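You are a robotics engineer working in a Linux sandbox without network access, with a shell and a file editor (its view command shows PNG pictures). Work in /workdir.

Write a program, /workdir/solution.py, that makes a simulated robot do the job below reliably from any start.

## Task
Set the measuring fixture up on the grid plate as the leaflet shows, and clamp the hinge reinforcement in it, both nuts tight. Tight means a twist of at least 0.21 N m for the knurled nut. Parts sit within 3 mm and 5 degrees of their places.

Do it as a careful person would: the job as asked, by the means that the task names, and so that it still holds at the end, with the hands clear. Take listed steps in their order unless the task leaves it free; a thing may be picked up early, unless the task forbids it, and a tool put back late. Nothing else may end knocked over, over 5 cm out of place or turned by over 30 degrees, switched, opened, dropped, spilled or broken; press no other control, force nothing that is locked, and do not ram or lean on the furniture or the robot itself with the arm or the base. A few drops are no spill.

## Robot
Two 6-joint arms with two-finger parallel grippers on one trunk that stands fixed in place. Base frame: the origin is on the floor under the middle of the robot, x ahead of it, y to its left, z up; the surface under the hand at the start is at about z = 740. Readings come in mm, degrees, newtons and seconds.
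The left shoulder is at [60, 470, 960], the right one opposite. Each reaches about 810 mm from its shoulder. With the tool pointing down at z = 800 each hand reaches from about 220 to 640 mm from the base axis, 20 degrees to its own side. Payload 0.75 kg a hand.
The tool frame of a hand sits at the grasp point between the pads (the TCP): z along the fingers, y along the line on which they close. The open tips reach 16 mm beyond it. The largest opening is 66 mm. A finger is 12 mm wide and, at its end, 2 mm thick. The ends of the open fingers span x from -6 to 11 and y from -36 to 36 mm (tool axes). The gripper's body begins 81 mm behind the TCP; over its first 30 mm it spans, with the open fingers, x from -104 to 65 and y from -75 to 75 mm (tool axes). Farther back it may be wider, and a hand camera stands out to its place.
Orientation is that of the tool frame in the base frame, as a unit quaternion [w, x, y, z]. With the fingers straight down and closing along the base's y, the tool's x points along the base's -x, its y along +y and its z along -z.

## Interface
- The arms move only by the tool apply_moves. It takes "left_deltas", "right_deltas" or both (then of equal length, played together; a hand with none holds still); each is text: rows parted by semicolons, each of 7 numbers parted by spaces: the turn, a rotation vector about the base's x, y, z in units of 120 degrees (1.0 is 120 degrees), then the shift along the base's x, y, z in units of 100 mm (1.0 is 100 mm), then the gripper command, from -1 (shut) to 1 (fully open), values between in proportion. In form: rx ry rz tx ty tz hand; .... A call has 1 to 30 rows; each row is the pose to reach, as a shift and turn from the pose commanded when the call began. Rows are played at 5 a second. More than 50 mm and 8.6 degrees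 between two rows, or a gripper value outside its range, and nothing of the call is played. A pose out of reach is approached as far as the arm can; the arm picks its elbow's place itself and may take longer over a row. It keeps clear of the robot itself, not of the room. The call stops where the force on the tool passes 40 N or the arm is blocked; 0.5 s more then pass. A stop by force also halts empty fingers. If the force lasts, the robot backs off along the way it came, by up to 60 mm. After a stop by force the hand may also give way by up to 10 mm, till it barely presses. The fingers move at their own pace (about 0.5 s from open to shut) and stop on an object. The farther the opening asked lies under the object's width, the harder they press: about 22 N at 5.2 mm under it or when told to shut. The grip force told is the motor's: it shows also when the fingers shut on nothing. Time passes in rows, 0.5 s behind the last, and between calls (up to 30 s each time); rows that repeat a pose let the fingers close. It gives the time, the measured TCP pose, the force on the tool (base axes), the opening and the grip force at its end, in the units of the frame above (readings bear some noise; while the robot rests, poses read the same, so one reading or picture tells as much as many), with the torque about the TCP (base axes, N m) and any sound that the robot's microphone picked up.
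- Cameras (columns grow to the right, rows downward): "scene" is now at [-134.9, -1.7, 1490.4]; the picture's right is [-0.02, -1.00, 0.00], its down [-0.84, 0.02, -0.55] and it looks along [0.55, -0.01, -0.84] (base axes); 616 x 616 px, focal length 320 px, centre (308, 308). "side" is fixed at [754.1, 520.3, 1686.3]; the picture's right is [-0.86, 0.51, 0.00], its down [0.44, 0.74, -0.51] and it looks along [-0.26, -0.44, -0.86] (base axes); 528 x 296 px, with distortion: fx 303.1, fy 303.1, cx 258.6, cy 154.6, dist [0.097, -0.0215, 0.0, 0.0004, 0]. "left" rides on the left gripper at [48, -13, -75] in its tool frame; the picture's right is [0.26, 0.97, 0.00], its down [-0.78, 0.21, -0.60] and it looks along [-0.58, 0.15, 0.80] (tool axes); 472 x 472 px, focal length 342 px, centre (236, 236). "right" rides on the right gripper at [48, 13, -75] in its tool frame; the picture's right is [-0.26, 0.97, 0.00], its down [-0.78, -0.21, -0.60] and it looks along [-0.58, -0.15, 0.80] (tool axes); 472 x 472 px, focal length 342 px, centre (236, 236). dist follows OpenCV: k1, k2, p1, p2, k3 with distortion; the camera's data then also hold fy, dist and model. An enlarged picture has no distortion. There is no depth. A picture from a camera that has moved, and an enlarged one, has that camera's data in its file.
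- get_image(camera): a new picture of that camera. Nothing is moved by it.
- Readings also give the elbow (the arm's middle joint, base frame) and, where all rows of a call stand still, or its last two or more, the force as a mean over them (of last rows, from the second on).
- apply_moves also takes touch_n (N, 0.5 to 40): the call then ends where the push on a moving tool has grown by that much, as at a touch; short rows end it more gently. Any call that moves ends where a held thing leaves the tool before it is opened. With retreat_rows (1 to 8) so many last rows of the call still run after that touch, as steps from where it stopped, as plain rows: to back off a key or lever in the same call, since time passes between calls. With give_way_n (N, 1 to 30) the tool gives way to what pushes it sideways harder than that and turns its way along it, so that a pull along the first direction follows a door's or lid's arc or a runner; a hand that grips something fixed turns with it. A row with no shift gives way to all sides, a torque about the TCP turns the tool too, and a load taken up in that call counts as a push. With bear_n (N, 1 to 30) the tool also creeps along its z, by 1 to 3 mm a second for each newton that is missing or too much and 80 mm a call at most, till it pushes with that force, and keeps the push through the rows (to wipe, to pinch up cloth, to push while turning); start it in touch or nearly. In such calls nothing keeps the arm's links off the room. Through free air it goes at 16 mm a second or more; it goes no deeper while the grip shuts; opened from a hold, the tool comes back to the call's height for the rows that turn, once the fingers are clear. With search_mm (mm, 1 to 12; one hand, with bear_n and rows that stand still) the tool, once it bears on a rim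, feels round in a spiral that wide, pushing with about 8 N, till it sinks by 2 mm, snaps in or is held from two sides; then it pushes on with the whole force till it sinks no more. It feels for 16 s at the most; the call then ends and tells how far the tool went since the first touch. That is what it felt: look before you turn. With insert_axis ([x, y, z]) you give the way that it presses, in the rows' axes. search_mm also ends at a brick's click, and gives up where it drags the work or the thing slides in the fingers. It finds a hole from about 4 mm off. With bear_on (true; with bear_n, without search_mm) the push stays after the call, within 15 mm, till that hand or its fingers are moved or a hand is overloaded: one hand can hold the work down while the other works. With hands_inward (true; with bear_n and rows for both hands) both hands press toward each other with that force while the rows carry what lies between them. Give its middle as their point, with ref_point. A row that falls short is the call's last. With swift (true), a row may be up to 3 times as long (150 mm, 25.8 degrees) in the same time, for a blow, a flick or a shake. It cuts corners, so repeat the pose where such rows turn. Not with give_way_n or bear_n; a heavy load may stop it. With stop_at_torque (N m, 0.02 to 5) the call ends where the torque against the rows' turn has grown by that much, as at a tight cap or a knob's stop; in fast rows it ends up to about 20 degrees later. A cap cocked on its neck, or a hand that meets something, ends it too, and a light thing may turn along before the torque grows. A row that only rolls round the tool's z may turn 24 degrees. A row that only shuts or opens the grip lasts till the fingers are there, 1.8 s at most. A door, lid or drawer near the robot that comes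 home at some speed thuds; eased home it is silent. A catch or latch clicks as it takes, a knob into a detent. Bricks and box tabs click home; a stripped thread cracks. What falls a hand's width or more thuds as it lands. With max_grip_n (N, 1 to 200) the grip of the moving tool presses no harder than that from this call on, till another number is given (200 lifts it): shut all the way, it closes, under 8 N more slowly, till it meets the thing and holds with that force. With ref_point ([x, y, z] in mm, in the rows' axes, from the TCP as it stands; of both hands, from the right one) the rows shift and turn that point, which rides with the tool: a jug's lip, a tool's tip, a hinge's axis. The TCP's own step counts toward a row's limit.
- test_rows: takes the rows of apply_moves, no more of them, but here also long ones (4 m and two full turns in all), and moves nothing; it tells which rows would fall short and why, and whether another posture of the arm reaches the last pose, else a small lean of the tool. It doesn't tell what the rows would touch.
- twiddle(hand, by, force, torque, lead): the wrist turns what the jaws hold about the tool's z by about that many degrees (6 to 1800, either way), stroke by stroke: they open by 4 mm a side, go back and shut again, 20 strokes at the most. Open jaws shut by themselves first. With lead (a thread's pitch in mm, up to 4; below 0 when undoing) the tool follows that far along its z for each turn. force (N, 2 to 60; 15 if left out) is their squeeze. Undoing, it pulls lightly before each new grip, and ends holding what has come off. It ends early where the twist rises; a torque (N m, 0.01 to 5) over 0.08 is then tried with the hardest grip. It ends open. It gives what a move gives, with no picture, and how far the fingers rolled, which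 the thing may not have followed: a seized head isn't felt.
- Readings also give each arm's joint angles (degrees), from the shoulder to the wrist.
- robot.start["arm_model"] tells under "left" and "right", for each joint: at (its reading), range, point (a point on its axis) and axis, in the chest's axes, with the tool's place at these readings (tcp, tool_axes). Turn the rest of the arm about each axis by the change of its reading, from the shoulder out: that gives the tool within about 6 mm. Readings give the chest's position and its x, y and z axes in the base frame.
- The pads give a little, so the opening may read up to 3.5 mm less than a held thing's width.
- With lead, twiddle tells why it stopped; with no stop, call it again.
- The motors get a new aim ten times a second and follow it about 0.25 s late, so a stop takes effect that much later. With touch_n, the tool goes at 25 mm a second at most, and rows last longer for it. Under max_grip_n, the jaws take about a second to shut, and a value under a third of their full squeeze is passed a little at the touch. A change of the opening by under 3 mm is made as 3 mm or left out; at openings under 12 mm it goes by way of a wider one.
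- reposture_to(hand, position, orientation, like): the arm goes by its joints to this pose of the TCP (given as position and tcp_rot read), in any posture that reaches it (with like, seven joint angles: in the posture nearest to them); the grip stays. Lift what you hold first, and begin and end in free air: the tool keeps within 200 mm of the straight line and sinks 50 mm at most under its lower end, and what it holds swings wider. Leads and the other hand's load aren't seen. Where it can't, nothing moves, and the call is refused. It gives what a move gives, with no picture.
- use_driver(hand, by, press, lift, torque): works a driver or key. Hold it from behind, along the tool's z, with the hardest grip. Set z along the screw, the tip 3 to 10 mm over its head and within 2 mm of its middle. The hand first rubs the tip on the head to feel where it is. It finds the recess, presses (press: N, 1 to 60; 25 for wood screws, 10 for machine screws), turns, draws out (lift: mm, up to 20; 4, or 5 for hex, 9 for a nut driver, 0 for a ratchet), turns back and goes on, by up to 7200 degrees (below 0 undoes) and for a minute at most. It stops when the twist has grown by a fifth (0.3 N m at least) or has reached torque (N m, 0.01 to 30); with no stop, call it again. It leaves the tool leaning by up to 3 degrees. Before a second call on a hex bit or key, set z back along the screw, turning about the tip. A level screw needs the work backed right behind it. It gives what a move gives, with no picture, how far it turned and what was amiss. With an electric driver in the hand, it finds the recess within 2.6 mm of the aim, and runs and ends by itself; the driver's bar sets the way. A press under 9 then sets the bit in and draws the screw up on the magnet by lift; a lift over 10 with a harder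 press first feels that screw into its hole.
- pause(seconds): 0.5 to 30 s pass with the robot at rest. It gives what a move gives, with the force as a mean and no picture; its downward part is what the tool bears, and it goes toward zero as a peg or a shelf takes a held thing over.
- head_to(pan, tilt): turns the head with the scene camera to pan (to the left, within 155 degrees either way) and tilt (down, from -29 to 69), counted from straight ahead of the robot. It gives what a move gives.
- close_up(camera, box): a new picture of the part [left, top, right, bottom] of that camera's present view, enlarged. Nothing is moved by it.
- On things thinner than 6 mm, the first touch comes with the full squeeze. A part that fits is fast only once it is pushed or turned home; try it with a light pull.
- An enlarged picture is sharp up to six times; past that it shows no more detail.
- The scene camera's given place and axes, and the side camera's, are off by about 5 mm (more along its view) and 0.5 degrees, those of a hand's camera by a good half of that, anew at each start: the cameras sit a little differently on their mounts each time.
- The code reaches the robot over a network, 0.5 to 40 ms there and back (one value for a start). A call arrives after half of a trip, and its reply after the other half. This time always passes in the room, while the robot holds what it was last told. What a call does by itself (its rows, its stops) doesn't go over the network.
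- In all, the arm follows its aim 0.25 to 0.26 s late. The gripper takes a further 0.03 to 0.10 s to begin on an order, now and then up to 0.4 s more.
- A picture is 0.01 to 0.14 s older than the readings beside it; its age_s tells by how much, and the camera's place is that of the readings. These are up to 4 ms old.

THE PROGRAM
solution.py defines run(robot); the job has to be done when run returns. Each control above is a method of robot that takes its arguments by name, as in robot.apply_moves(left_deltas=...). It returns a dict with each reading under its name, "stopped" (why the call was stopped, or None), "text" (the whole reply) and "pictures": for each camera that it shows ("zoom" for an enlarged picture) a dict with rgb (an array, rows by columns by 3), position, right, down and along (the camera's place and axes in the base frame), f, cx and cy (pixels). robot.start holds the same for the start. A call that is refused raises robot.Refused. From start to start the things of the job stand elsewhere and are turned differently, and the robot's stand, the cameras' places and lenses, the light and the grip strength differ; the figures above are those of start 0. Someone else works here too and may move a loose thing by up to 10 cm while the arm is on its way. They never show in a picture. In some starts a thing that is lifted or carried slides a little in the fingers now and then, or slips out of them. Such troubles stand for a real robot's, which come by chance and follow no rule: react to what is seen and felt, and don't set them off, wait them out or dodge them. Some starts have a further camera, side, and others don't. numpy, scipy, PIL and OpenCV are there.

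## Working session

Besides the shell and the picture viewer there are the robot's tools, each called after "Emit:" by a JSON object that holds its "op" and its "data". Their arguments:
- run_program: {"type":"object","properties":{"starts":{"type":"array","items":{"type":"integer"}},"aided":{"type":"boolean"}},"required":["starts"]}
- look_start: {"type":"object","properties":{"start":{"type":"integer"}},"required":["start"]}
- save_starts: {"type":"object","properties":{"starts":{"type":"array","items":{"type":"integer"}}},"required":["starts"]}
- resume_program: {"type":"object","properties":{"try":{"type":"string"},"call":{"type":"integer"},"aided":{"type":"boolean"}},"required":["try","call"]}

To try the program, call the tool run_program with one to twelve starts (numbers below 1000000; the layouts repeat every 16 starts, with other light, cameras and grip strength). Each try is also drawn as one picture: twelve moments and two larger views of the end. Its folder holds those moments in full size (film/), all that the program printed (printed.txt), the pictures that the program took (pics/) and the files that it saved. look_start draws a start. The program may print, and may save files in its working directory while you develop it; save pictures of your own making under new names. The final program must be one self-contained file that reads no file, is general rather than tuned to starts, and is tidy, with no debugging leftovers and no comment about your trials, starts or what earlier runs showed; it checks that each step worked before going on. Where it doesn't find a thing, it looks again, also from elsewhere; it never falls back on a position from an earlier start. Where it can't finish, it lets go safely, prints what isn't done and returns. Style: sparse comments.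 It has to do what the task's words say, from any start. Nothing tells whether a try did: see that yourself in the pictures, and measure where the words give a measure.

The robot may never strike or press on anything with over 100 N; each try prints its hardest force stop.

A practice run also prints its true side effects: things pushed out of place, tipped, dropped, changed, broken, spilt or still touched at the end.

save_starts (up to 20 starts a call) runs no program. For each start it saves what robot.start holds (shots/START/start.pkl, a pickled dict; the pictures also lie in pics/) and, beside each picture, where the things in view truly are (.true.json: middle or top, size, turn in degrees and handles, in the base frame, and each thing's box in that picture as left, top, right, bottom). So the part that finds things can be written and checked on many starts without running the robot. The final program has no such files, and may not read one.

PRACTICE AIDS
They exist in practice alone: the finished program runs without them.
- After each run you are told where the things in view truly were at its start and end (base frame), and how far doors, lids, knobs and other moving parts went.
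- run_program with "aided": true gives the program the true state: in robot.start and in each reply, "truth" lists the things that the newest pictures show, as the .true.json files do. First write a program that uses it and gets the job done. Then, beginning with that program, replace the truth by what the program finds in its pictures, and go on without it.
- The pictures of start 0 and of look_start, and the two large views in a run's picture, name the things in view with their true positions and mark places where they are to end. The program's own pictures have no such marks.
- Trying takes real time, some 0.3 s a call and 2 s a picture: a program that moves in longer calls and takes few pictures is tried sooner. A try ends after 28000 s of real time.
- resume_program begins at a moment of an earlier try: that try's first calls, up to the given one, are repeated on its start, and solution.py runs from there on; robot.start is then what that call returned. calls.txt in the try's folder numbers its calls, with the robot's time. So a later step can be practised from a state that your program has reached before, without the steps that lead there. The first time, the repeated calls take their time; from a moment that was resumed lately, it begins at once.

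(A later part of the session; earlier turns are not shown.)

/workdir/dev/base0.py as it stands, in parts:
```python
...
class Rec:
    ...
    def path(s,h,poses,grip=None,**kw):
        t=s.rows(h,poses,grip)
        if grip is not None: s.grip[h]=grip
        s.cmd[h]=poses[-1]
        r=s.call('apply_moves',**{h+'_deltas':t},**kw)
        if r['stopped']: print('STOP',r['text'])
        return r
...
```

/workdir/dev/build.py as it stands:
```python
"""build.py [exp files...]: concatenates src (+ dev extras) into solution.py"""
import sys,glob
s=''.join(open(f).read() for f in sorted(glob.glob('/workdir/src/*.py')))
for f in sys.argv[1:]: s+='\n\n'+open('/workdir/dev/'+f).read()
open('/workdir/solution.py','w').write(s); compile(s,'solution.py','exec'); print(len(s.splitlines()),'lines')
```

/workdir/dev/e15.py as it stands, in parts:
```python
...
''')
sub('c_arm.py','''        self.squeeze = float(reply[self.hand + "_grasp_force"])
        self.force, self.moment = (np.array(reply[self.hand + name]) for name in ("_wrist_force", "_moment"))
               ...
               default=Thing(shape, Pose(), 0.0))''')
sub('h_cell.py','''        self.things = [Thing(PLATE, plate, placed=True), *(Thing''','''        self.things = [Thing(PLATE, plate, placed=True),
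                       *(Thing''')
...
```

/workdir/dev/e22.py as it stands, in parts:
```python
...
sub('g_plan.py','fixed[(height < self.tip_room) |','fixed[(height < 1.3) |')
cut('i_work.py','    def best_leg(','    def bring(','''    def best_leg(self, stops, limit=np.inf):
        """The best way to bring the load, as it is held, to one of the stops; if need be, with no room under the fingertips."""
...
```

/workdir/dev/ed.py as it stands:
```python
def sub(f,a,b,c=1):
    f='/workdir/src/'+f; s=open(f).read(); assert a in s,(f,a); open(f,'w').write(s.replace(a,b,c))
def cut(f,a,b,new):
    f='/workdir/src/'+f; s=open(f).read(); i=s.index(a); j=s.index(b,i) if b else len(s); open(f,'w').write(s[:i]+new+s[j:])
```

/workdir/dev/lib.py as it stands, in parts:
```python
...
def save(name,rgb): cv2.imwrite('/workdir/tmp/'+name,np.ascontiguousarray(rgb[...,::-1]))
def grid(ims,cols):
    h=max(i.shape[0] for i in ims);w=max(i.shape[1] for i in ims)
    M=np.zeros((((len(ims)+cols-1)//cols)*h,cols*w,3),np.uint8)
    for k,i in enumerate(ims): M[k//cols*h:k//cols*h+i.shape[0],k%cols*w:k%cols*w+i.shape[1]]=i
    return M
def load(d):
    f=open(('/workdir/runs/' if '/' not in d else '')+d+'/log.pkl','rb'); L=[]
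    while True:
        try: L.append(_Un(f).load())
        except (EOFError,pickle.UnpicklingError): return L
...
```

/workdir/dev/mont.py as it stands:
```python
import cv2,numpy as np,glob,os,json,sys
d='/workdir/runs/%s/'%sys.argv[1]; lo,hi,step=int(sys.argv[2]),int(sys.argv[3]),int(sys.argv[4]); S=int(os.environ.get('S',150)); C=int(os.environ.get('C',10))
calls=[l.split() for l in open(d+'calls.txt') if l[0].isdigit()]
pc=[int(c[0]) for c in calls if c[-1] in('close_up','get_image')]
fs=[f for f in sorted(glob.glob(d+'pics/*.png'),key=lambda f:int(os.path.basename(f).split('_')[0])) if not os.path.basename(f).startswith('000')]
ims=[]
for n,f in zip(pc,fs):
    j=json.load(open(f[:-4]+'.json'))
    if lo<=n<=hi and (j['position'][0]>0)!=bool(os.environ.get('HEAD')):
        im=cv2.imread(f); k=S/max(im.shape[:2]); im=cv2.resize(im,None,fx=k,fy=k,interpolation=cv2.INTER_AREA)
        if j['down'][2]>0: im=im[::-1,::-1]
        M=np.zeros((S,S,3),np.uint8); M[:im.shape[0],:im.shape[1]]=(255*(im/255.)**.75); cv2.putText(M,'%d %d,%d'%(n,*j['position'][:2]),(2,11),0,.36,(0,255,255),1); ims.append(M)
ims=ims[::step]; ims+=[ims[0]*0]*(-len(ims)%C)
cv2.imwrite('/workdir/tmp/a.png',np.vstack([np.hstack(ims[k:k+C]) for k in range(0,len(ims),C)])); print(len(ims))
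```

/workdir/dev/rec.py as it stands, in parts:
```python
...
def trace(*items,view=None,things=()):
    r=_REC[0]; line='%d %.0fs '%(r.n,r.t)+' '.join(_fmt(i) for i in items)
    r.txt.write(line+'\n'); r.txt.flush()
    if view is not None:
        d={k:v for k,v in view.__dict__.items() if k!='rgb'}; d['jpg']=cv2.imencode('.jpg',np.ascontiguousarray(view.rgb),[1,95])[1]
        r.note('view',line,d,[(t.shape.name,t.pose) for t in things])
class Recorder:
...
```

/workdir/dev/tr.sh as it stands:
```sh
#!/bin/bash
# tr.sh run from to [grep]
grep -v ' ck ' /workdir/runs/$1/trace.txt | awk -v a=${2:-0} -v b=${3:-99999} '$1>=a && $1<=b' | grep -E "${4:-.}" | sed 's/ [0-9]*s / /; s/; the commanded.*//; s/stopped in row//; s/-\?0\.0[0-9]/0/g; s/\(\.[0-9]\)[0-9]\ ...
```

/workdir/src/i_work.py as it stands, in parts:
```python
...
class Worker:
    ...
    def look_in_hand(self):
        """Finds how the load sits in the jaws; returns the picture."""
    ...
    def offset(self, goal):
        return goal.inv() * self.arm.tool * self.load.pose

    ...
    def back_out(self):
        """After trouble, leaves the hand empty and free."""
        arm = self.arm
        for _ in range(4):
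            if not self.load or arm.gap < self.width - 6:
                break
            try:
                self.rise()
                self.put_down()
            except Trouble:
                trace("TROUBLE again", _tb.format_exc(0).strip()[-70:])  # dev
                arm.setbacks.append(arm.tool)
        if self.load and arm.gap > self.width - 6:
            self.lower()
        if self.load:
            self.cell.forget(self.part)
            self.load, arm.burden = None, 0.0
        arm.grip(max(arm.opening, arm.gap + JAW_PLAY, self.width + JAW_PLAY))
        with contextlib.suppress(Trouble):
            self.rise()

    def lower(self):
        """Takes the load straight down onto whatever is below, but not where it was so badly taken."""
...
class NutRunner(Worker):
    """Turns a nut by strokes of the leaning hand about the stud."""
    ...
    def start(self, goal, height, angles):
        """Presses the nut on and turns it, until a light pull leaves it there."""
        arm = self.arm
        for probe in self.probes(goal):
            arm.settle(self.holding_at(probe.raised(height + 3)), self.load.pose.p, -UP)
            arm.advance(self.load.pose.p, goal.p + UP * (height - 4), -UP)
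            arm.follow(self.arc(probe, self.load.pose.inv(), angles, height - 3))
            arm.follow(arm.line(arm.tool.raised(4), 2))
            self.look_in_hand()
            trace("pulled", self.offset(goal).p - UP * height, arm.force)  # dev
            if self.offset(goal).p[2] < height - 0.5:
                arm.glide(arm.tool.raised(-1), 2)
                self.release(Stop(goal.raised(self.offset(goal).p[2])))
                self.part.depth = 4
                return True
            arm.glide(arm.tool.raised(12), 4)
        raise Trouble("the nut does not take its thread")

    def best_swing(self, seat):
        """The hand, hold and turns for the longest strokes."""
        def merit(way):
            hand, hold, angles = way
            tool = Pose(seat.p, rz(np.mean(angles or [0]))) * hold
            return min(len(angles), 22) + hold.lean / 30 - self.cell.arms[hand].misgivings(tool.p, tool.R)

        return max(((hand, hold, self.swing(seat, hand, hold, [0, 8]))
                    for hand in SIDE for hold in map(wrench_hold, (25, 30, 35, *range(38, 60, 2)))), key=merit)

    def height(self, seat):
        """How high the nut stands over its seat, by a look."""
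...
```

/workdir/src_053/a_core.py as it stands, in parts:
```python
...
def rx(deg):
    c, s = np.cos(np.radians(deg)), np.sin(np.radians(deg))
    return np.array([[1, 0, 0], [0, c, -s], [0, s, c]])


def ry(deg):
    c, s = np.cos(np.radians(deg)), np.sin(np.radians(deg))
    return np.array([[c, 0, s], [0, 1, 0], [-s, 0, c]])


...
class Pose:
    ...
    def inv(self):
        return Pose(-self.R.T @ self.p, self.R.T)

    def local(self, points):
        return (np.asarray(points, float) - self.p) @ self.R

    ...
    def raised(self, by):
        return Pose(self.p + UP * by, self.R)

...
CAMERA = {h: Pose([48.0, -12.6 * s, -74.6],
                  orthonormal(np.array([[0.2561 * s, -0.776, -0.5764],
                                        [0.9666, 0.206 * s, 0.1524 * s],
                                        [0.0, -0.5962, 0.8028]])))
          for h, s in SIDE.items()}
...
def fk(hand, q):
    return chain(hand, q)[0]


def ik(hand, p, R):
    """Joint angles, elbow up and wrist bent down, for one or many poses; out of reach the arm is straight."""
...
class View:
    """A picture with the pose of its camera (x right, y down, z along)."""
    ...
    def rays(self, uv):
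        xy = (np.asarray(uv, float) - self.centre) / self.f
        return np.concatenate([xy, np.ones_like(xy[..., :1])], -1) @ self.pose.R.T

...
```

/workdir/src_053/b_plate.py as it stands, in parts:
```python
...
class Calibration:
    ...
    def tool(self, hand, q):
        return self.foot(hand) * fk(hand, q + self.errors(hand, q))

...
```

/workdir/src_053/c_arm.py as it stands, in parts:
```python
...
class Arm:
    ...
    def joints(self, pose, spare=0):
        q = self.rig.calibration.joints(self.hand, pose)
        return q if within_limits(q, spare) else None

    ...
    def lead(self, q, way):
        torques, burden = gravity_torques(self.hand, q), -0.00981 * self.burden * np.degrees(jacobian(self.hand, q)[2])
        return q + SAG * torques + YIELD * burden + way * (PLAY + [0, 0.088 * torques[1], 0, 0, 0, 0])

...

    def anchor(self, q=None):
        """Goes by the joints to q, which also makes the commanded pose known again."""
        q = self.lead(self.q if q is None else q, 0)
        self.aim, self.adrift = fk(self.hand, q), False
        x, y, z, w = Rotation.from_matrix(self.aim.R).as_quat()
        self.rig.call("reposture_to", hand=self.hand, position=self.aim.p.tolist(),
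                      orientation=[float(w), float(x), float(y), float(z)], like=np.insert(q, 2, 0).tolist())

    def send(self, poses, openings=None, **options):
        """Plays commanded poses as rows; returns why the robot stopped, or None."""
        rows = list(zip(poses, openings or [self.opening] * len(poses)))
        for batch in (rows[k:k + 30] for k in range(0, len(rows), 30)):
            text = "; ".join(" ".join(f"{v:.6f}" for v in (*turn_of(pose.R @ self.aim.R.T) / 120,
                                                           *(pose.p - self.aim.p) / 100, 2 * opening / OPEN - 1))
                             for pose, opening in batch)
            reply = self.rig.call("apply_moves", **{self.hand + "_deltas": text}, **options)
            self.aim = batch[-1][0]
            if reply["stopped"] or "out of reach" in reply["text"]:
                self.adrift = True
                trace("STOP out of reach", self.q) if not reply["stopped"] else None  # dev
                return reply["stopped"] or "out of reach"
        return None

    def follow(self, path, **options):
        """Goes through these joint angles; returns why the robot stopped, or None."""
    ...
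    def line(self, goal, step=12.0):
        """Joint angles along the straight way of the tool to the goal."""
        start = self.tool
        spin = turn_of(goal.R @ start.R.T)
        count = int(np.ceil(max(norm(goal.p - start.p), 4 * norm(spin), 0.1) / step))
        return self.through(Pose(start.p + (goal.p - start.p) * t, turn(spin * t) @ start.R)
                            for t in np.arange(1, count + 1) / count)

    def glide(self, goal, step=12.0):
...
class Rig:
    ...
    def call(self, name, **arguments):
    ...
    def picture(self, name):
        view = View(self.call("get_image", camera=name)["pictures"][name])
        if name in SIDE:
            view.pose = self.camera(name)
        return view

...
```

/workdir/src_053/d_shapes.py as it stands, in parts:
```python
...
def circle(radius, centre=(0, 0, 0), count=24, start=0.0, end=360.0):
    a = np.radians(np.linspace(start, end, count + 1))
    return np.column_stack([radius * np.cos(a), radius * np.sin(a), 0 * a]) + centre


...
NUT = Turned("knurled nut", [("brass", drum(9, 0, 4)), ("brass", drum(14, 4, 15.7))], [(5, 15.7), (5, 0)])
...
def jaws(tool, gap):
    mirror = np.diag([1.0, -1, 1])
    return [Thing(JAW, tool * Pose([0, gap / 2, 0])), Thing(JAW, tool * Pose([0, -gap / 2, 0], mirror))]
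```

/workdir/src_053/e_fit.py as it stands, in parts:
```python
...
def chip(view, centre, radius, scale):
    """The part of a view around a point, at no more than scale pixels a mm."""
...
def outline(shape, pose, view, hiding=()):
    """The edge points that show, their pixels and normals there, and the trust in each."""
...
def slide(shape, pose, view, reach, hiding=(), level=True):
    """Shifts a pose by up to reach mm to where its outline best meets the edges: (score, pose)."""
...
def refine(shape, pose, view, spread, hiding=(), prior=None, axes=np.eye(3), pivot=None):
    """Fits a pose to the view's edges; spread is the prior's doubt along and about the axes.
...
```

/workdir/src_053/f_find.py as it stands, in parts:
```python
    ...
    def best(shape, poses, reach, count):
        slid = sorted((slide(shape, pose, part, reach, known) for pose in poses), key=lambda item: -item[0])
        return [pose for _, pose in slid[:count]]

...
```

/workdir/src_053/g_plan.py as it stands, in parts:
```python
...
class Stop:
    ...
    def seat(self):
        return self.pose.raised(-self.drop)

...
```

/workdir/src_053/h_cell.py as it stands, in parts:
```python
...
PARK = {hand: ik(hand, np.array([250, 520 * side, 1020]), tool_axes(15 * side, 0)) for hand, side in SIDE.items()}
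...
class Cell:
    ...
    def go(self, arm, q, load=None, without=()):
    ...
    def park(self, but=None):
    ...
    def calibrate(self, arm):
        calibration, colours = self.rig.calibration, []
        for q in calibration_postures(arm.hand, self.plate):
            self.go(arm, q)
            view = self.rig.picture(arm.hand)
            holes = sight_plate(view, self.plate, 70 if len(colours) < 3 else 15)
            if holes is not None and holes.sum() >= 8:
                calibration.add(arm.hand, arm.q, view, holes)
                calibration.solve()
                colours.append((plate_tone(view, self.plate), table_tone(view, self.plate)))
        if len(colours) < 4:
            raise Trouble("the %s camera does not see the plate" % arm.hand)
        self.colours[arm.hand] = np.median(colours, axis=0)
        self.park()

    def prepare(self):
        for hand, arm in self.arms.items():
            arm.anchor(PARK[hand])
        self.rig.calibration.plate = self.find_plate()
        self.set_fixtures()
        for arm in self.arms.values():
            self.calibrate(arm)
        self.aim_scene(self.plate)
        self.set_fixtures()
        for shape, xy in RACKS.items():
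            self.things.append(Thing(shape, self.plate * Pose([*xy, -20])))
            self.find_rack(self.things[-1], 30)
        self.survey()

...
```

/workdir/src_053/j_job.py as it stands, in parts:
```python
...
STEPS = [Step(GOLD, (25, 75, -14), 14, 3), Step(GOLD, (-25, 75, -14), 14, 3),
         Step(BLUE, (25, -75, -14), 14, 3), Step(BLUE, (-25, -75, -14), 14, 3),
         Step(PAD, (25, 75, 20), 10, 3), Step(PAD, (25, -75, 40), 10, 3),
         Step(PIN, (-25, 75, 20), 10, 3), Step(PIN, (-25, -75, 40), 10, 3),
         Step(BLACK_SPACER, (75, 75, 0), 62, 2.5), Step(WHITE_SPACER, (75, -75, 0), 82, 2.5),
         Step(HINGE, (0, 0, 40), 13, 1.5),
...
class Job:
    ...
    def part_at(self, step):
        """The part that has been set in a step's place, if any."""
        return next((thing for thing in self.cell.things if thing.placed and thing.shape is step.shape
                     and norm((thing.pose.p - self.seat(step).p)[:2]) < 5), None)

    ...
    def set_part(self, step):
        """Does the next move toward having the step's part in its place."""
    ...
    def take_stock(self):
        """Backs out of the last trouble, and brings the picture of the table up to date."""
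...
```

View /workdir/tmp/a.png

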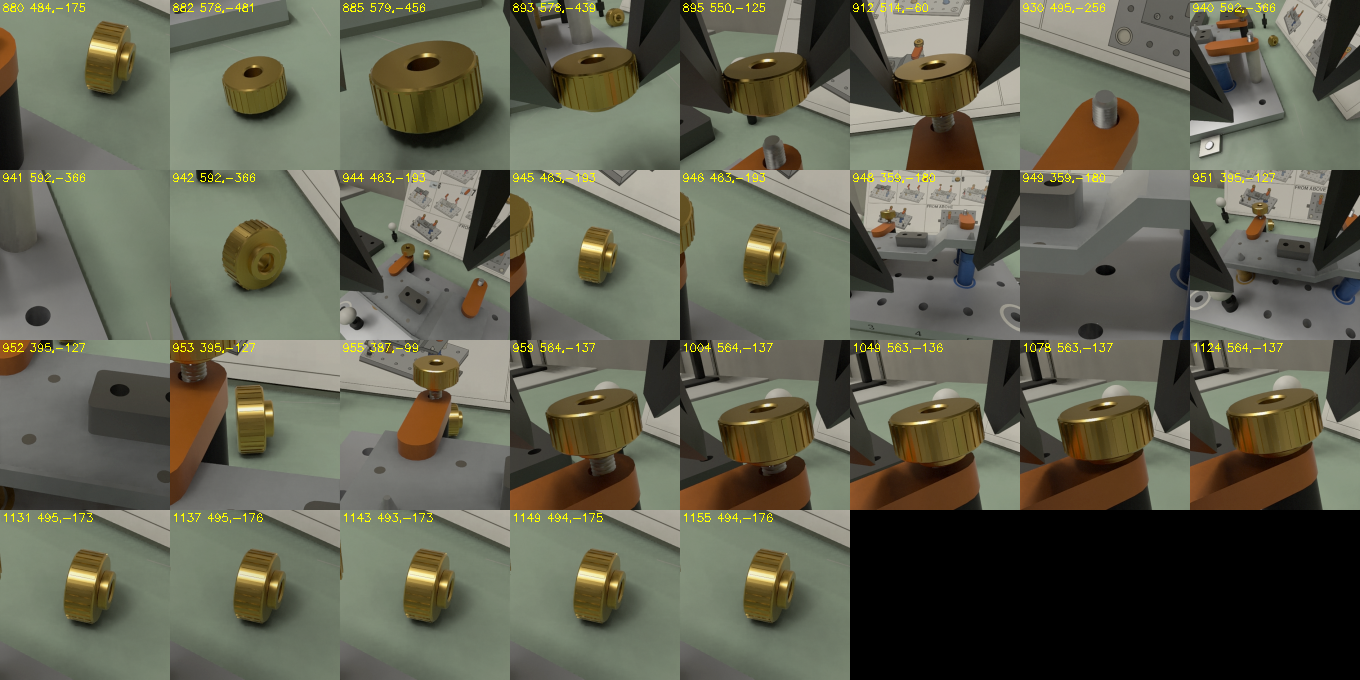

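```bash
cd /workdir && S=170 C=8 python3 dev/mont.py 053_start91 760 880 1; awk '$1>=800 && $1<=880' runs/053_start91/calls.txt | awk '{printf "%s:%s ", $1,substr($4,1,3)}'; sed -n '/^def shoves/,/^def movable/p' src/g_plan.py
```

```text
24
800:app 801:clo 802:app 803:app 804:app 805:app 806:app 807:app 808:app 809:app 810:app 811:app 812:app 813:clo 814:app 815:app 816:app 817:app 818:clo 819:clo 820:clo 821:clo 822:clo 823:clo 824:clo 825:clo 826:clo 827:clo 828:clo 829:app 830:clo 831:app 832:clo 833:app 834:app 835:clo 836:app 837:app 838:app 839:app 840:app 841:app 842:app 843:app 844:clo 845:app 846:clo 847:app 848:app 849:app 850:app 851:app 852:app 853:app 854:app 855:app 856:app 857:app 858:app 859:app 860:app 861:app 862:clo 863:app 864:clo 865:app 866:app 867:app 868:app 869:clo 870:app 871:app 872:app 873:app 874:clo 875:app 876:clo 877:clo 878:clo 879:app 880:clo def shoves(rig, part, things):
    """For each way that takes a part to where a hand can take it, or at least nearer: its cost and its first stretch."""
    obstacles, found = Obstacles([thing for thing in things if thing is not part]), []
    planner, least = Planner(rig, part, things, holds_of(part.shape)[::2]), min(6, obstacles.clearance([part], table=False) - 1)
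    for way in circle(1, count=24)[1:]:
        options = [(np.inf, 0)]
        for distance in range(20, 190, 20):
            moved = part.pose.shifted(way * distance)
            room = obstacles.clearance([Thing(part.shape, moved)], 15, table=False)
            if room < least or moved.p[0] > 850:
                break
            if distance / 60 < min(options)[0]:
                options.append((planner.best_at([Stop(moved)], 8)[0] * 1.5 + distance / 60, distance))
            before, after = (norm(nearer_shoulder(pose(part.shape.middle))) for pose in (part.pose, moved))
            if distance <= 60 and room > 14 and 600 < after < before - 12:
                options.append((22 - (before - after) / 10, distance))
        cost, distance = min(options)
        found += [(cost, way * min(distance, 60))] * bool(np.isfinite(cost))
    return found


def plan_nudge(rig, part, things, shifts):
    """The best way to push a part that no hand can take with the shut fingertips."""
    skin = part.pose(part.shape.skin)
    level, options = skin[:, 2].min(), []
    low = skin[skin[:, 2] < level + 16] - part.middle
    R = np.array([tool_axes(azimuth, tilt) for azimuth in range(0, 360, 15) for tilt in (0, 15, 30, 40, 50)])
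    tips = R @ TIP - UP * (3.5 + 4.5 * abs(R[:, 2, :1]))
    for (cost, by), share, run_up, hand in itertools.product(shifts, (0, -0.45, 0.45, -0.8, 0.8), (9, 15), SIDE):
        way = unit(by)
        side = np.cross(UP, way)
        aside = share * abs(low @ side).max()
        touched = low[abs(low @ side - aside) < 4]
        if len(touched):
            start = np.r_[(part.middle + aside * side + way * ((touched @ way).min() - run_up))[:2], level]
            p, shove = start - tips, by + way * (run_up - 3)
            costs = cost + 3 * share ** 2 + run_up / 30 + 1 + R[:, 2, 2] + rig.arms[hand].misgivings(p, R)
            costs += np.maximum(strain(ik(hand, p, R)), strain(ik(hand, p + shove, R)))
            options += [(costs[k], hand, Pose(p[k], R[k]), shove) for k in np.argsort(costs)[:12] if np.isfinite(costs[k])]
    obstacles, own = Obstacles([thing for thing in things if thing is not part]), Obstacles([part])
    for cost, hand, tool, shove in sorted(options, key=lambda option: option[0]):
        down, along = [tool.raised(rise) for rise in (0, 20, 45)], [tool.shifted(shove * t) for t in (0.33, 0.67, 1)]
        poses = down + along + [along[-1].raised(45)]
        if (all(obstacles.clearance(hand_bodies(hand, pose, 0), 2) >= 2 for pose in poses)
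                and all(own.clearance(hand_bodies(hand, pose, 0), 2) >= 2 for pose in down)
                and all(rig.arms[hand].joints(pose, SPARE) is not None for pose in poses)):
            return Way(cost, part, [Leg(hand, None, tool, tool, None, Stop(part.pose, shove=shove, shoved=part))])
    return Way(np.inf, part)


def shove_stops(shape, lean, part, shifts):
    """Poses from which a tall part, its foot stretched out by lean, pushes another one."""
    out, own, stops = unit(nearer_shoulder(part.middle)), Obstacles([part]), []
    for (cost, by), aside in itertools.product(shifts, (0, -6, 6)):
        way, centre = unit(by), part.pose(key_point(part.shape))
        pose = Pose(centre + aside * np.cross(UP, way) + out * lean / 8, rz(heading(out)) @ ry(-lean))
        pose = pose.raised(TABLE + 4 - pose(shape.skin)[:, 2].min())
        while own.clearance([Thing(shape, pose)], 7, table=False) < 6:
            pose = pose.shifted(-2 * way)
        stops.append(Stop(pose, toll=cost + 5 + abs(aside) / 3 + lean / 15, shove=by + 7 * way, shoved=part))
    return stops


def plan_shove(rig, part, things, stuck_at):
    """The best way to push a part that no hand can take; beyond the fingertips' reach, with a tall part held by its top."""
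    shifts = [(cost + 10 * sum(norm(part.middle + by - place) < 25 < norm(by) for place in stuck_at), by)
              for cost, by in shoves(rig, part, things)]
    best = plan_nudge(rig, part, things, shifts)
    pushers = [thing for thing in things if thing is not part
               and (thing.shape is SPHERE or (thing.loose and thing.shape in (WHITE_SPACER, BLUE)))]
    for pusher, lean in itertools.product(sorted(pushers, key=lambda thing: thing.placed), (0, 25, 45)):
        if not (pusher.placed and best.legs):
            others = [thing for thing in things if thing not in (part, pusher)]
            goals = with_room(pusher.shape, shove_stops(pusher.shape, lean, part, shifts), others, 4)
            found = Planner(rig, pusher, things).search(starts_of(pusher, things), [], goals, best.cost)
            best = found if found.legs and not found.blockers else best
    return best


def movable(rig, part, things):
```

View /workdir/tmp/a.png

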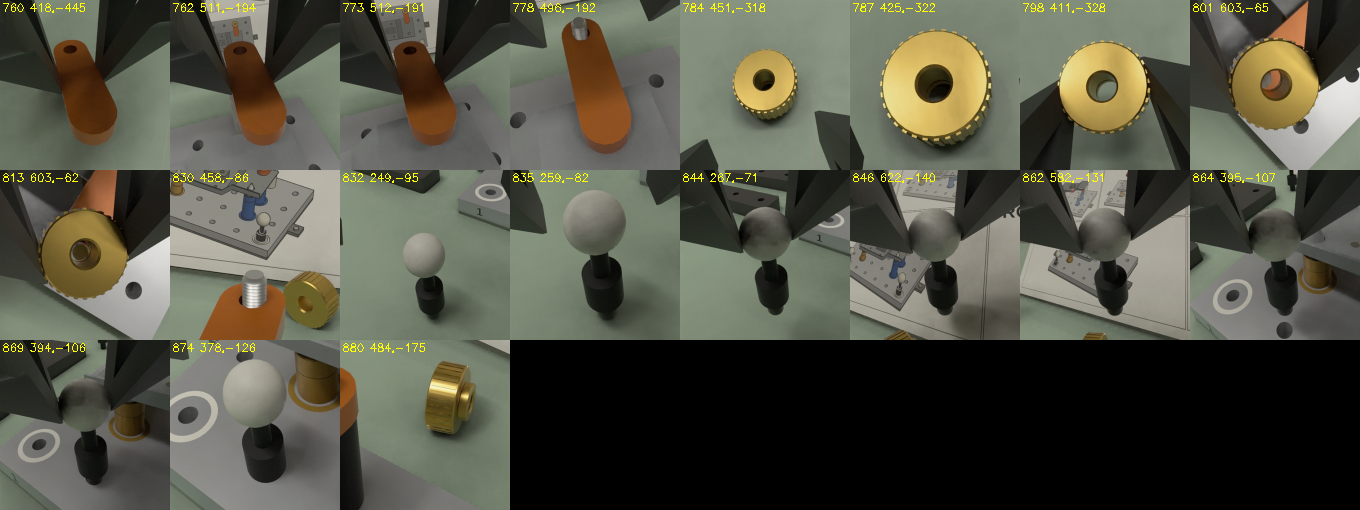

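```bash
cd /workdir && for d in runs/04[1367]_start*; do [ -f $d/trace.txt ] && grep -v ' ck ' $d/trace.txt | grep -E ' (swing|pulled|nut|STOP|TROUBLE)' | awk -v r=${d#runs/} '/ swing /{sw=$NF} / pulled /{if(p)print r,p,"| AGAIN"; p="sw" sw " " $0; gsub(/[0-9]+ [0-9]+s pulled/,"",p); next} p&&/STOP/{p=p " STOP"; next} p{ $1="";$2=""; print r,p,"|",substr($0,1,40); p=""}'; done | sed 's/\(\.[0-9]\)[0-9]*/\1/g; s/_start/_/' > tmp/pull.txt; wc -l tmp/pull.txt; python3 - <<'E'
import re
rows=[]
for l in open('/workdir/tmp/pull.txt'):
    m=re.findall(r'\[([^\]]*)\]',l)
    z=float(m[0].split()[2]); f=float(m[1].split()[2]); rows.append((z,f,l.strip()))
rows.sort()
print(' '.join('%.1f/%.0f'%r[:2] for r in rows))
for r in rows:
    if r[0]>-1.6 or '|  nut' not in r[2] and '| nut' not in r[2] and '|   nut' not in r[2]: print(r[2][:130])
E
python3 - <<'E'
import json,glob,os,numpy as np
d='/workdir/runs/053_start91/'
calls=[l.split() for l in open(d+'calls.txt') if l[0].isdigit()]
pc=[int(c[0]) for c in calls if c[-1] in('close_up','get_image')]
fs=[f for f in sorted(glob.glob(d+'pics/*.json'),key=lambda f:int(os.path.basename(f).split('_')[0])) if not os.path.basename(f).startswith('000')]
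for n,f in zip(pc,fs):
    if n in (798,801,813,893,895,912): j=json.load(open(f)); print(n,j['position'],j['along'],j['f'])
print([ (c[0],c[1]) for c in calls if 801<=int(c[0])<=817])
E
```

```text
60 tmp/pull.txt
-5.1/-14 -4.6/-16 -3.5/-10 -3.3/-16 -3.0/-13 -2.8/-11 -2.7/-13 -2.7/-10 -2.6/-15 -2.6/-15 -2.6/-9 -2.5/-17 -2.5/-11 -2.4/-14 -2.4/-13 -2.4/-7 -2.3/-15 -2.3/-15 -2.3/-13 -2.3/-12 -2.3/-12 -2.3/-11 -2.3/-11 -2.3/-7 -2.2/-19 -2.2/-16 -2.2/-13 -2.2/-12 -2.2/-12 -2.2/-11 -2.2/-9 -2.1/-17 -2.1/-14 -2.1/-14 -2.1/-13 -2.1/-12 -2.1/-11 -2.1/-11 -2.1/-10 -2.0/-12 -2.0/-12 -2.0/-11 -2.0/-10 -2.0/-9 -2.0/-9 -1.9/-16 -1.9/-11 -1.9/-11 -1.8/-14 -1.8/-14 -1.8/-13 -1.7/-13 -1.7/-13 -1.7/-11 -1.6/-16 -1.6/-13 -1.5/-13 -1.4/-14 1.3/-10 4.1/-7
047_66 sw9  [0.1 -0.3 -2.3] [-6.2 -8.5 -10.7] STOP |   TROUBLE the right hand was stopped
043_52 sw21  [0.3 0.2 -1.5] [-6.5 2.0 -12.7] |   nut [0.7 0.2 7.5] 0.6
041_42 sw9  [0.3 -0.2 -1.4] [16.0 11.2 -13.8] |   nut [0.5 0.8 8.4] 0.5
041_40 sw25  [-3.6 -2.8 1.3] [-2.4 2.1 -9.5] | AGAIN
041_41 sw9  [-3.9 -2.4 4.1] [9.3 -5.4 -7.3] | AGAIN
798 [411.4, -328.4, 871.8] [-0.0183, -0.1688, -0.9854] 756.2
801 [603.2, -65.9, 940.3] [-0.0957, 0.0243, -0.9951] 751.0
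813 [603.5, -62.1, 926.4] [-0.1123, 0.0145, -0.9936] 742.0
893 [578.8, -439.8, 812.6] [0.0906, 0.961, -0.2616] 715.3
895 [550.2, -125.3, 881.6] [0.5745, 0.7712, -0.2744] 715.3
912 [514.0, -60.8, 861.1] [0.973, 0.1172, -0.1989] 696.2
[('801', '1039.0'), ('802', '1040.5'), ('803', '1041.6'), ('804', '1042.5'), ('805', '1043.7'), ('806', '1044.6'), ('807', '1045.9'), ('808', '1046.8'), ('809', '1047.5'), ('810', '1048.2'), ('811', '1049.8'), ('812', '1050.7'), ('813', '1050.7'), ('814', '1052.0'), ('815', '1052.9'), ('816', '1054.6'), ('817', '1059.2')]
```

```bash
cd /workdir && cut -d' ' -f2 tmp/pull.txt | sort | uniq -c | tr '\n' ' '; cat > dev/dbg7.py <<'E'
from lib import *
import json
d='/workdir/runs/053_start91/'
calls=[l.split() for l in open(d+'calls.txt') if l[0].isdigit()]
pc=[int(c[0]) for c in calls if c[-1] in('close_up','get_image')]
fs=[f for f in sorted(glob.glob(d+'pics/*.json'),key=lambda f:int(os.path.basename(f).split('_')[0])) if not os.path.basename(f).startswith('000')]
ims=[]
for n,f in zip(pc,fs):
    if n in (798,801,813):
        j=json.load(open(f)); j['rgb']=cv2.imread(f[:-5]+'.png')[...,::-1]; v=View(j); tool=v.pose*CAMERA['right'].inv(); best=[]
        for dist in range(70,105,3):
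          for tx in (-12,0,12):
           for ty in (-12,0,12):
            c=v.pose.p+v.rays(v.size/2)*dist; R=rx(tx)@ry(ty); pose=Pose(c-R@NUT.middle,R)
            pose=slide(NUT,pose,chip(v,c,30,3),8,jaws(tool,27),level=False)[1]
            best.append(refine(NUT,pose,chip(v,c,26,9),(3,3,3,5,5,1),jaws(tool,27))[::-1])
        best.sort(key=lambda b:-b[0])
        for s,p in best[:40:13]: print(n,round(s,2),'nut',p.p,'lean',round(p.lean,1),'in tool',tool.local(p.p),'tool',tool.p,round(180-tool.lean),ik('right',tool.p,tool.R)[2].round())
        im=v.rgb.copy()
        for u in outline(NUT,best[0][1],v,jaws(tool,27))[1]: cv2.circle(im,tuple(u.astype(int)),1,(255,0,0),-1)
        ims.append(im)
save('a.png',grid(ims,3))
E
cd dev; python3 dbg7.py
```

```text
      2 sw10       8 sw11       1 sw14       4 sw15       1 sw16       7 sw17       4 sw19       1 sw20       7 sw21       3 sw23       4 sw25       1 sw27       4 sw31       1 sw5       5 sw6       7 sw9 798 0.75 nut [ 397.14 -346.22  771.25] lean 1.9 in tool [-1.36 -0.51 14.97] tool [ 405.13 -343.59  783.72] 39 82.0
798 0.66 nut [ 395.07 -345.23  772.04] lean 10.2 in tool [ 0.51  0.95 15.46] tool [ 405.13 -343.59  783.72] 39 82.0
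798 0.62 nut [ 398.59 -345.81  773.55] lean 2.5 in tool [-1.08 -0.48 12.23] tool [ 405.13 -343.59  783.72] 39 82.0
798 0.57 nut [ 394.78 -345.26  770.98] lean 10.6 in tool [ 0.07  1.   16.47] tool [ 405.13 -343.59  783.72] 39 82.0
801 0.69 nut [600.7  -53.69 838.43] lean 3.5 in tool [-1.18 -0.98 14.45] tool [597.65 -60.2  851.06] 35 48.0
801 0.59 nut [600.   -55.48 841.63] lean 10.0 in tool [-0.95 -0.6  10.74] tool [597.65 -60.2  851.06] 35 48.0
801 0.49 nut [598.46 -52.49 836.77] lean 9.8 in tool [-2.   -3.61 15.72] tool [597.65 -60.2  851.06] 35 48.0
801 0.46 nut [601.04 -55.46 836.14] lean 9.3 in tool [-3.68 -0.   15.59] tool [597.65 -60.2  851.06] 35 48.0
813 0.76 nut [602.65 -52.63 823.99] lean 2.9 in tool [-0.34 -0.62 15.22] tool [597.28 -58.22 837.1 ] 32 49.0
813 0.61 nut [605.03 -51.72 824.84] lean 11.1 in tool [ 2.01  0.56 15.75] tool [597.28 -58.22 837.1 ] 32 49.0
813 0.49 nut [604.78 -49.61 823.39] lean 13.5 in tool [ 2.47 -1.13 17.63] tool [597.28 -58.22 837.1 ] 32 49.0
813 0.42 nut [605.55 -55.37 829.66] lean 16.9 in tool [ 2.48  3.7  10.58] tool [597.28 -58.22 837.1 ] 32 49.0
```

View /workdir/tmp/a.png

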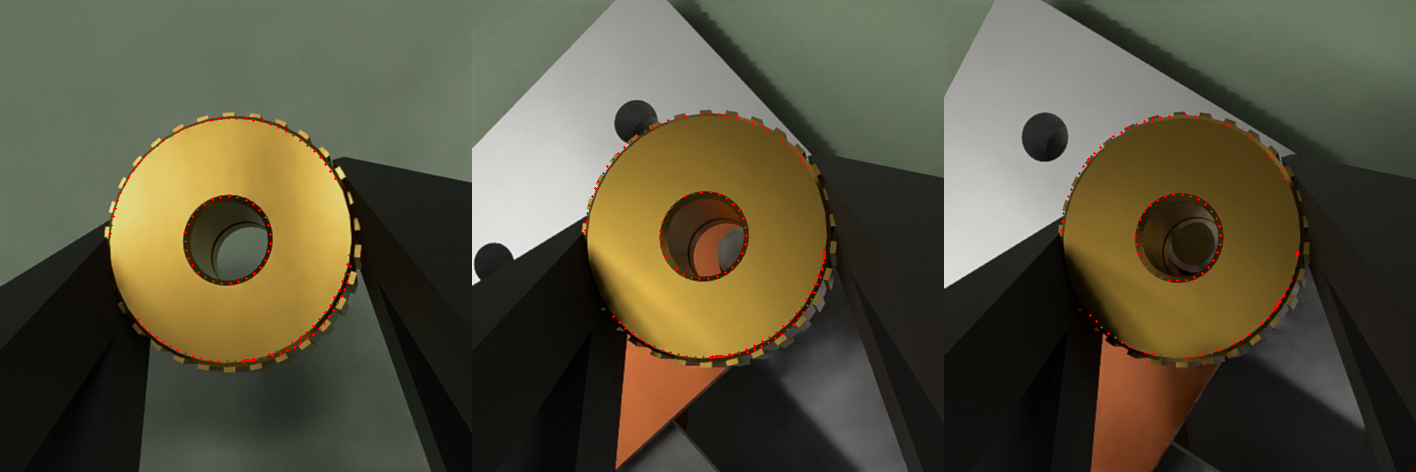

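```bash
cd /workdir && cat > dev/e23.py <<'E'
from ed import *
cut('c_arm.py','    def anchor(','    def send(','''    def anchor(self, q=None):
        """Goes by the joints to q, which also makes the commanded pose known again."""
        q = self.lead(self.q if q is None else q, 0)
        self.aim, self.adrift = fk(self.hand, q), True
        x, y, z, w = Rotation.from_matrix(self.aim.R).as_quat()
        reply = self.rig.call("reposture_to", hand=self.hand, position=self.aim.p.tolist(),
                              orientation=[float(w), float(x), float(y), float(z)], like=np.insert(q, 2, 0).tolist())
        self.adrift = bool(reply["stopped"])

''')
sub('h_cell.py','''            arm.anchor(PARK[hand])
''','''            with contextlib.suppress(Trouble):
                arm.anchor(PARK[hand])
        self.park()
''')
sub('h_cell.py','''            self.go(arm, q)
            view = self.rig.picture(arm.hand)
''','''            try:
                self.go(arm, q)
            except Trouble:
                continue
            view = self.rig.picture(arm.hand)
''')
cut('i_work.py','            arm.follow(arm.line(arm.tool.raised(4), 2))','                arm.glide(arm.tool.raised(-1), 2)','''            if self.stays_down(goal, height):
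''')
sub('i_work.py','''    def best_swing(self, seat):''','''    def stays_down(self, goal, height):
        """Whether the thread holds a light pull; a longer one follows if the first may have been lost in the joints."""
        arm = self.arm
        for pull in (4, 7):
            stopped = arm.follow(arm.line(arm.tool.raised(pull), 2))
            self.look_in_hand()
            depth = height - self.offset(goal).p[2]
            trace("pulled", pull, depth, arm.force, arm.q[2], stopped)  # dev
            if stopped or depth < 0.5 or (depth > 1.4 and arm.q[2] > 52):
                break
        return depth > 0.5

    def best_swing(self, seat):''')
E
cd dev && python3 e23.py && cd .. && sed -n '/def start(self, goal/,/def best_swing/p' src/i_work.py | head -20; grep -l "resume\|ck" dev/*.py | tr '\n' ' '; grep -n "def checkpoint" -A22 dev/rec.py; ls -t dev/x*.py | head -8 | tr '\n' ' '; grep -H -B6 -m1 ' swing ' runs/047_start66/trace.txt | cut -c1-120 | head -3; grep -H ' ck ' runs/047_start66/trace.txt | awk '{print $1,$4,$5}' | cut -d: -f2 | tr '\n' ';'; grep ' swing ' runs/047_start66/trace.txt
```

```text
    def start(self, goal, height, angles):
        """Presses the nut on and turns it, until a light pull leaves it there."""
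        arm = self.arm
        for probe in self.probes(goal):
            arm.settle(self.holding_at(probe.raised(height + 3)), self.load.pose.p, -UP)
            arm.advance(self.load.pose.p, goal.p + UP * (height - 4), -UP)
            arm.follow(self.arc(probe, self.load.pose.inv(), angles, height - 3))
            if self.stays_down(goal, height):
                arm.glide(arm.tool.raised(-1), 2)
                self.release(Stop(goal.raised(self.offset(goal).p[2])))
                self.part.depth = 4
                return True
            arm.glide(arm.tool.raised(12), 4)
        raise Trouble("the nut does not take its thread")

    def stays_down(self, goal, height):
        """Whether the thread holds a light pull; a longer one follows if the first may have been lost in the joints."""
        arm = self.arm
        for pull in (4, 7):
            stopped = arm.follow(arm.line(arm.tool.raised(pull), 2))
dev/a12.py dev/a9.py dev/an1.py dev/an2.py dev/an3.py dev/an4.py dev/an5.py dev/base0.py dev/cal5.py dev/cal7.py dev/cal8.py dev/cal9.py dev/ck.py dev/cm.py dev/cm3.py dev/col.py dev/dbg6.py dev/dims.py dev/e1.py dev/e10.py dev/e11.py dev/e13.py dev/e14.py dev/e15.py dev/e16.py dev/e17.py dev/e2.py dev/e20.py dev/e22.py dev/e5.py dev/e6.py dev/e7.py dev/e8.py dev/e9.py dev/ends.py dev/f2.py dev/f3.py dev/final.py dev/fr0.py dev/fr1.py dev/fr2.py dev/fr3.py dev/h2.py dev/h3.py dev/ih.py dev/k3.py dev/kin0.py dev/leaf.py dev/lib.py dev/maps.py dev/mc.py dev/meas1.py dev/meas2.py dev/mont.py dev/n2.py dev/n4.py dev/n5.py dev/n6.py dev/p1.py dev/p2.py dev/q1.py dev/q3.py dev/q4.py dev/q5.py dev/q6.py dev/q7.py dev/q8.py dev/q9.py dev/r1.py dev/r2.py dev/rec.py dev/s1.py dev/s3.py dev/s4.py dev/sheet.py dev/st2.py dev/st4.py dev/stats.py dev/steps.py dev/t1.py dev/tw.py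 dev/v7.py dev/v9.py dev/w2.py dev/w4.py dev/w5.py dev/w6.py dev/x11.py dev/x12.py dev/x15.py dev/x18.py dev/x19.py dev/x20.py dev/x21.py dev/x6.py dev/x7.py 51:def checkpoint(obj):
52-    n=_REC[0].n; _Ck(open('ck%d.pkl'%n,'wb')).dump(obj); trace('ck',n)
53-def restore(run,n):
54-    _REC[0].n=n; return _Rk(open('/workdir/runs/%s/ck%d.pkl'%(run,n),'rb')).load()
dev/x21.py dev/x20.py dev/x19.py dev/x18.py dev/x17.py dev/x16.py dev/x15.py dev/x_tmp.py runs/047_start66/trace.txt-752 968s look [0.2 0.1 -0.7] 1.10 0.70
runs/047_start66/trace.txt-754 970s settle [0.2 -0.4 0.2]
runs/047_start66/trace.txt-756 973s grasp [3.5 -0.02 13.2] 27.00 32.50
63 63 ;93 93 ;133 133 ;175 175 ;249 249 ;286 286 ;326 326 ;353 353 ;357 357 ;398 398 ;435 435 ;481 481 ;506 506 ;538 538 ;573 573 ;599 599 ;671 671 ;707 707 ;747 747 ;777 777 ;929 929 ;981 981 ;1323 1323 ;1332 1332 ;1379 1379 ;1415 1415 ;759 975s swing 21
947 1455s swing 9
```

```bash
cd /workdir && cat > dev/x22.py <<'E'
def stays_down(self, goal, height):
    arm = self.arm
    for pull in (4, 7):
        stopped = arm.follow(arm.line(arm.tool.raised(pull), 2))
        self.look_in_hand()
        depth = height - self.offset(goal).p[2]
        trace("pulled", pull, depth, arm.force, arm.q[2], stopped)
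        if stopped or depth < 0.5: break
    return depth > 0.5
NutRunner.stays_down=stays_down
def run(robot):
    robot=Recorder(robot); job=Job(robot); cell=job.cell; cell.prepare(); job.stranded=lambda: None
    for step in STEPS[13:15]:
        for k in range(3):
            try:
                job.set_part(step)
                if job.part_at(step): trace('HEIGHT',job.worker.height(job.seat(step)))
            except Trouble as t: job.trouble=t; trace('TROUBLE',str(t))
            job.take_stock()
            if job.part_at(step): break
E
python3 dev/build.py rec.py x22.py
```

```text
3008 lines
```

Emit:
{"op": "run_program", "data": {"starts": [82,91], "aided": true}}

```text
start 82: the program ran to its end; ended at 195 s after 130 calls; force stops 2, the hardest at 40 N; side effects: none; picture: runs/054_start82/film.png
truly, at the start (base frame, mm): short gold column middle [749.0, 346.0, 762.0], turned -12.0 degrees; locating pin middle [453.0, 515.0, 749.0], turned -172.0 degrees; short gold column middle [360.0, 295.0, 762.0], turned -90.0 degrees; rest pad middle [353.0, 412.0, 750.0], turned -76.0 degrees; tall blue column middle [324.0, 154.0, 772.0], turned -90.0 degrees; locating pin middle [568.0, 233.0, 757.0], turned -25.0 degrees; tall blue column middle [308.0, 222.0, 772.0], turned 164.0 degrees; rest pad middle [349.0, 371.0, 750.0], turned -153.0 degrees; reference sphere middle [547.0, 301.0, 751.0], turned -176.0 degrees; reference sphere middle [748.0, 288.0, 776.0], turned 117.0 degrees; hinge reinforcement middle [617.0, -256.0, 755.0], turned -147.0 degrees; short black spacer middle [551.0, -125.0, 761.0], turned 51.0 degrees; clamp finger middle [403.0, -167.0, 745.0], turned -165.0 degrees; long white spacer middle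 [499.0, -387.0, 771.0], turned 66.0 degrees; clamp finger middle [435.0, -343.0, 745.0], turned -17.0 degrees; knurled nut middle [350.0, -22.0, 748.0], turned -154.0 degrees
truly, at the end (base frame, mm): short gold column middle [749.0, 346.0, 762.0], turned -12.0 degrees; locating pin middle [453.0, 515.0, 749.0], turned -172.0 degrees; short gold column middle [360.0, 295.0, 762.0], turned -90.0 degrees; rest pad middle [353.0, 412.0, 750.0], turned -76.0 degrees; tall blue column middle [324.0, 154.0, 772.0], turned -90.0 degrees; locating pin middle [568.0, 233.0, 757.0], turned -25.0 degrees; tall blue column middle [308.0, 222.0, 772.0], turned 164.0 degrees; rest pad middle [349.0, 371.0, 750.0], turned -153.0 degrees; reference sphere middle [547.0, 301.0, 751.0], turned -176.0 degrees; reference sphere middle [748.0, 288.0, 776.0], turned 117.0 degrees; hinge reinforcement middle [617.0, -256.0, 755.0], turned -147.0 degrees; short black spacer middle [551.0, -125.0, 761.0], turned 51.0 degrees; clamp finger middle [403.0, -167.0, 745.0], turned -165.0 degrees; long white spacer middle [499.0, -387.0, 771.0], turned 66.0 degrees; clamp finger middle [435.0, -343.0, 745.0], turned -17.0 degrees; knurled nut middle [605.0, 145.0, 827.0], turned -170.0 degrees

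start 91: the program ran to its end; ended at 214 s after 158 calls; force stops 2, the hardest at 40 N; side effects: none; picture: runs/054_start91/film.png
truly, at the start (base frame, mm): short gold column middle [671.0, 314.0, 762.0], turned 149.0 degrees; locating pin middle [401.0, 75.0, 757.0], turned 137.0 degrees; short gold column middle [514.0, 274.0, 762.0], turned -118.0 degrees; rest pad middle [499.0, 134.0, 750.0], turned 118.0 degrees; tall blue column middle [346.0, 61.0, 772.0], turned -130.0 degrees; locating pin middle [414.0, 189.0, 757.0], turned -2.0 degrees; tall blue column middle [667.0, -153.0, 751.0], turned 102.0 degrees; rest pad middle [364.0, 194.0, 750.0], turned -167.0 degrees; reference sphere middle [683.0, 76.0, 776.0], turned -142.0 degrees; reference sphere middle [394.0, -44.0, 776.0], turned 68.0 degrees; hinge reinforcement middle [735.0, -505.0, 755.0], turned 72.0 degrees; short black spacer middle [495.0, -603.0, 761.0], turned 13.0 degrees; clamp finger middle [466.0, -498.0, 745.0], turned -128.0 degrees; long white spacer middle [541.0, -394.0, 771.0], turned 62.0 degrees; clamp finger middle [633.0, -439.0, 745.0], turned 2.0 degrees; knurled nut middle [591.0, -355.0, 748.0], turned -104.0 degrees
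truly, at the end (base frame, mm): short gold column middle [671.0, 314.0, 762.0], turned 149.0 degrees; locating pin middle [401.0, 75.0, 757.0], turned 137.0 degrees; short gold column middle [514.0, 274.0, 762.0], turned -118.0 degrees; rest pad middle [499.0, 134.0, 750.0], turned 118.0 degrees; tall blue column middle [346.0, 61.0, 772.0], turned -130.0 degrees; locating pin middle [414.0, 189.0, 757.0], turned -2.0 degrees; tall blue column middle [667.0, -153.0, 751.0], turned 102.0 degrees; rest pad middle [364.0, 194.0, 750.0], turned -167.0 degrees; reference sphere middle [683.0, 76.0, 776.0], turned -142.0 degrees; reference sphere middle [394.0, -44.0, 776.0], turned 68.0 degrees; hinge reinforcement middle [735.0, -505.0, 755.0], turned 72.0 degrees; short black spacer middle [495.0, -603.0, 761.0], turned 13.0 degrees; clamp finger middle [466.0, -498.0, 745.0], turned -128.0 degrees; long white spacer middle [541.0, -394.0, 771.0], turned 62.0 degrees; clamp finger middle [633.0, -439.0, 745.0], turned 2.0 degrees; knurled nut middle [605.0, -205.0, 847.0], turned -142.0 degrees
```

```bash
cd /workdir && for s in 82 91; do bash dev/tr.sh 054_start$s 0 999 'STOP|=====|swing|pulled|HEIGHT|TROUB|adrift|found'; echo; done; bash dev/tr.sh 054_start91 60 100 . | head -40
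```

```text
2 STOP stopped (right hand): the force on the tool passed its limit at 40 N (the readings are from after the stop)
61 found 17 0 ()
61 ===== knurled nut 1.4 ((left 25)) 0
75 swing 17
86 pulled 4 2.3 [-25.9 11.7 -16.4] 47.0 None
87 STOP  3 (left hand): the force on the tool passed its limit at 40 N (the readings are from after the stop)
88 pulled 7 1.9 [11.6 -5.7 1.6] 45.6  3 (left hand): the force on the tool passed its limit at 40 N (the readings are from after the stop)
93 HEIGHT 6.6
97 ===== knurled nut 4.4 ((right 50)) 0
110 swing 11
120 pulled 4 1.9 [-12.3 -17.8 -12.9] 48.1 None
122 pulled 7 2.0 [-2.1 -6.7 -16.6] 47.8 None
126 HEIGHT 7.2

60 found 17 0 ()
60 ===== knurled nut 3.1 ((right 40)) 0
73 swing 6
86 STOP  4 (right hand): the force on the tool passed its limit at 40 N (the readings are from after the stop)
89 pulled 4 -6.7 [11.9 9.0 -8.4] 47.5 None
102 STOP  5 (right hand): the force on the tool passed its limit at 40 N (the readings are from after the stop)
105 pulled 4 2.1 [3.1 1.4 -16.0] 48.4 None
107 pulled 7 1.8 [-15.1 -8.8 -20.1] 48.3 None
111 HEIGHT 8.2
115 ===== knurled nut 0.9 ((right 20)) 0
131 swing 23
148 pulled 4 2.1 [19.5 11.6 -10.6] 50.1 None
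150 pulled 7 1.8 [-10.8 -7.6 -20.4] 50.1 None
154 HEIGHT 6.6

60 found 17 0 ()
60 ===== knurled nut 3.1 ((right 40)) 0
62 look [-0.5 -0.4 -1.8] 0.2 0.4
65 look [-0.3 -0.2 -3.4] 0.1 0.5
67 settle [0.2 0.3 -0.2]
70 grasp [0.2 0 13.0] 25.8 30.4
73 in hand 0.7 [-0.2 -0.4 -0.5] [0 3.2 0]
73 span (10)
73 swing 6
76 in hand 0.7 [0.4 -0.1 -0.4] [0.1 3.4 0.1]
78 settle [-1.0 -0.9 0]
80 settle [1.1 0.6 0]
82 settle [-0.4 0.2 0]
86 STOP  4 (right hand): the force on the tool passed its limit at 40 N (the readings are from after the stop)
89 in hand 0.7 [0 0.1 -0.2] [0 0 0]
89 pulled 4 -6.7 [11.9 9.0 -8.4] 47.5 None
92 settle [0.7 0.2 0]
94 settle [2.0 1.3 0]
96 settle [0 -1.0 0]
98 settle [-2.0 -0.2 0]
100 settle [-0.4 0.2 0]
```

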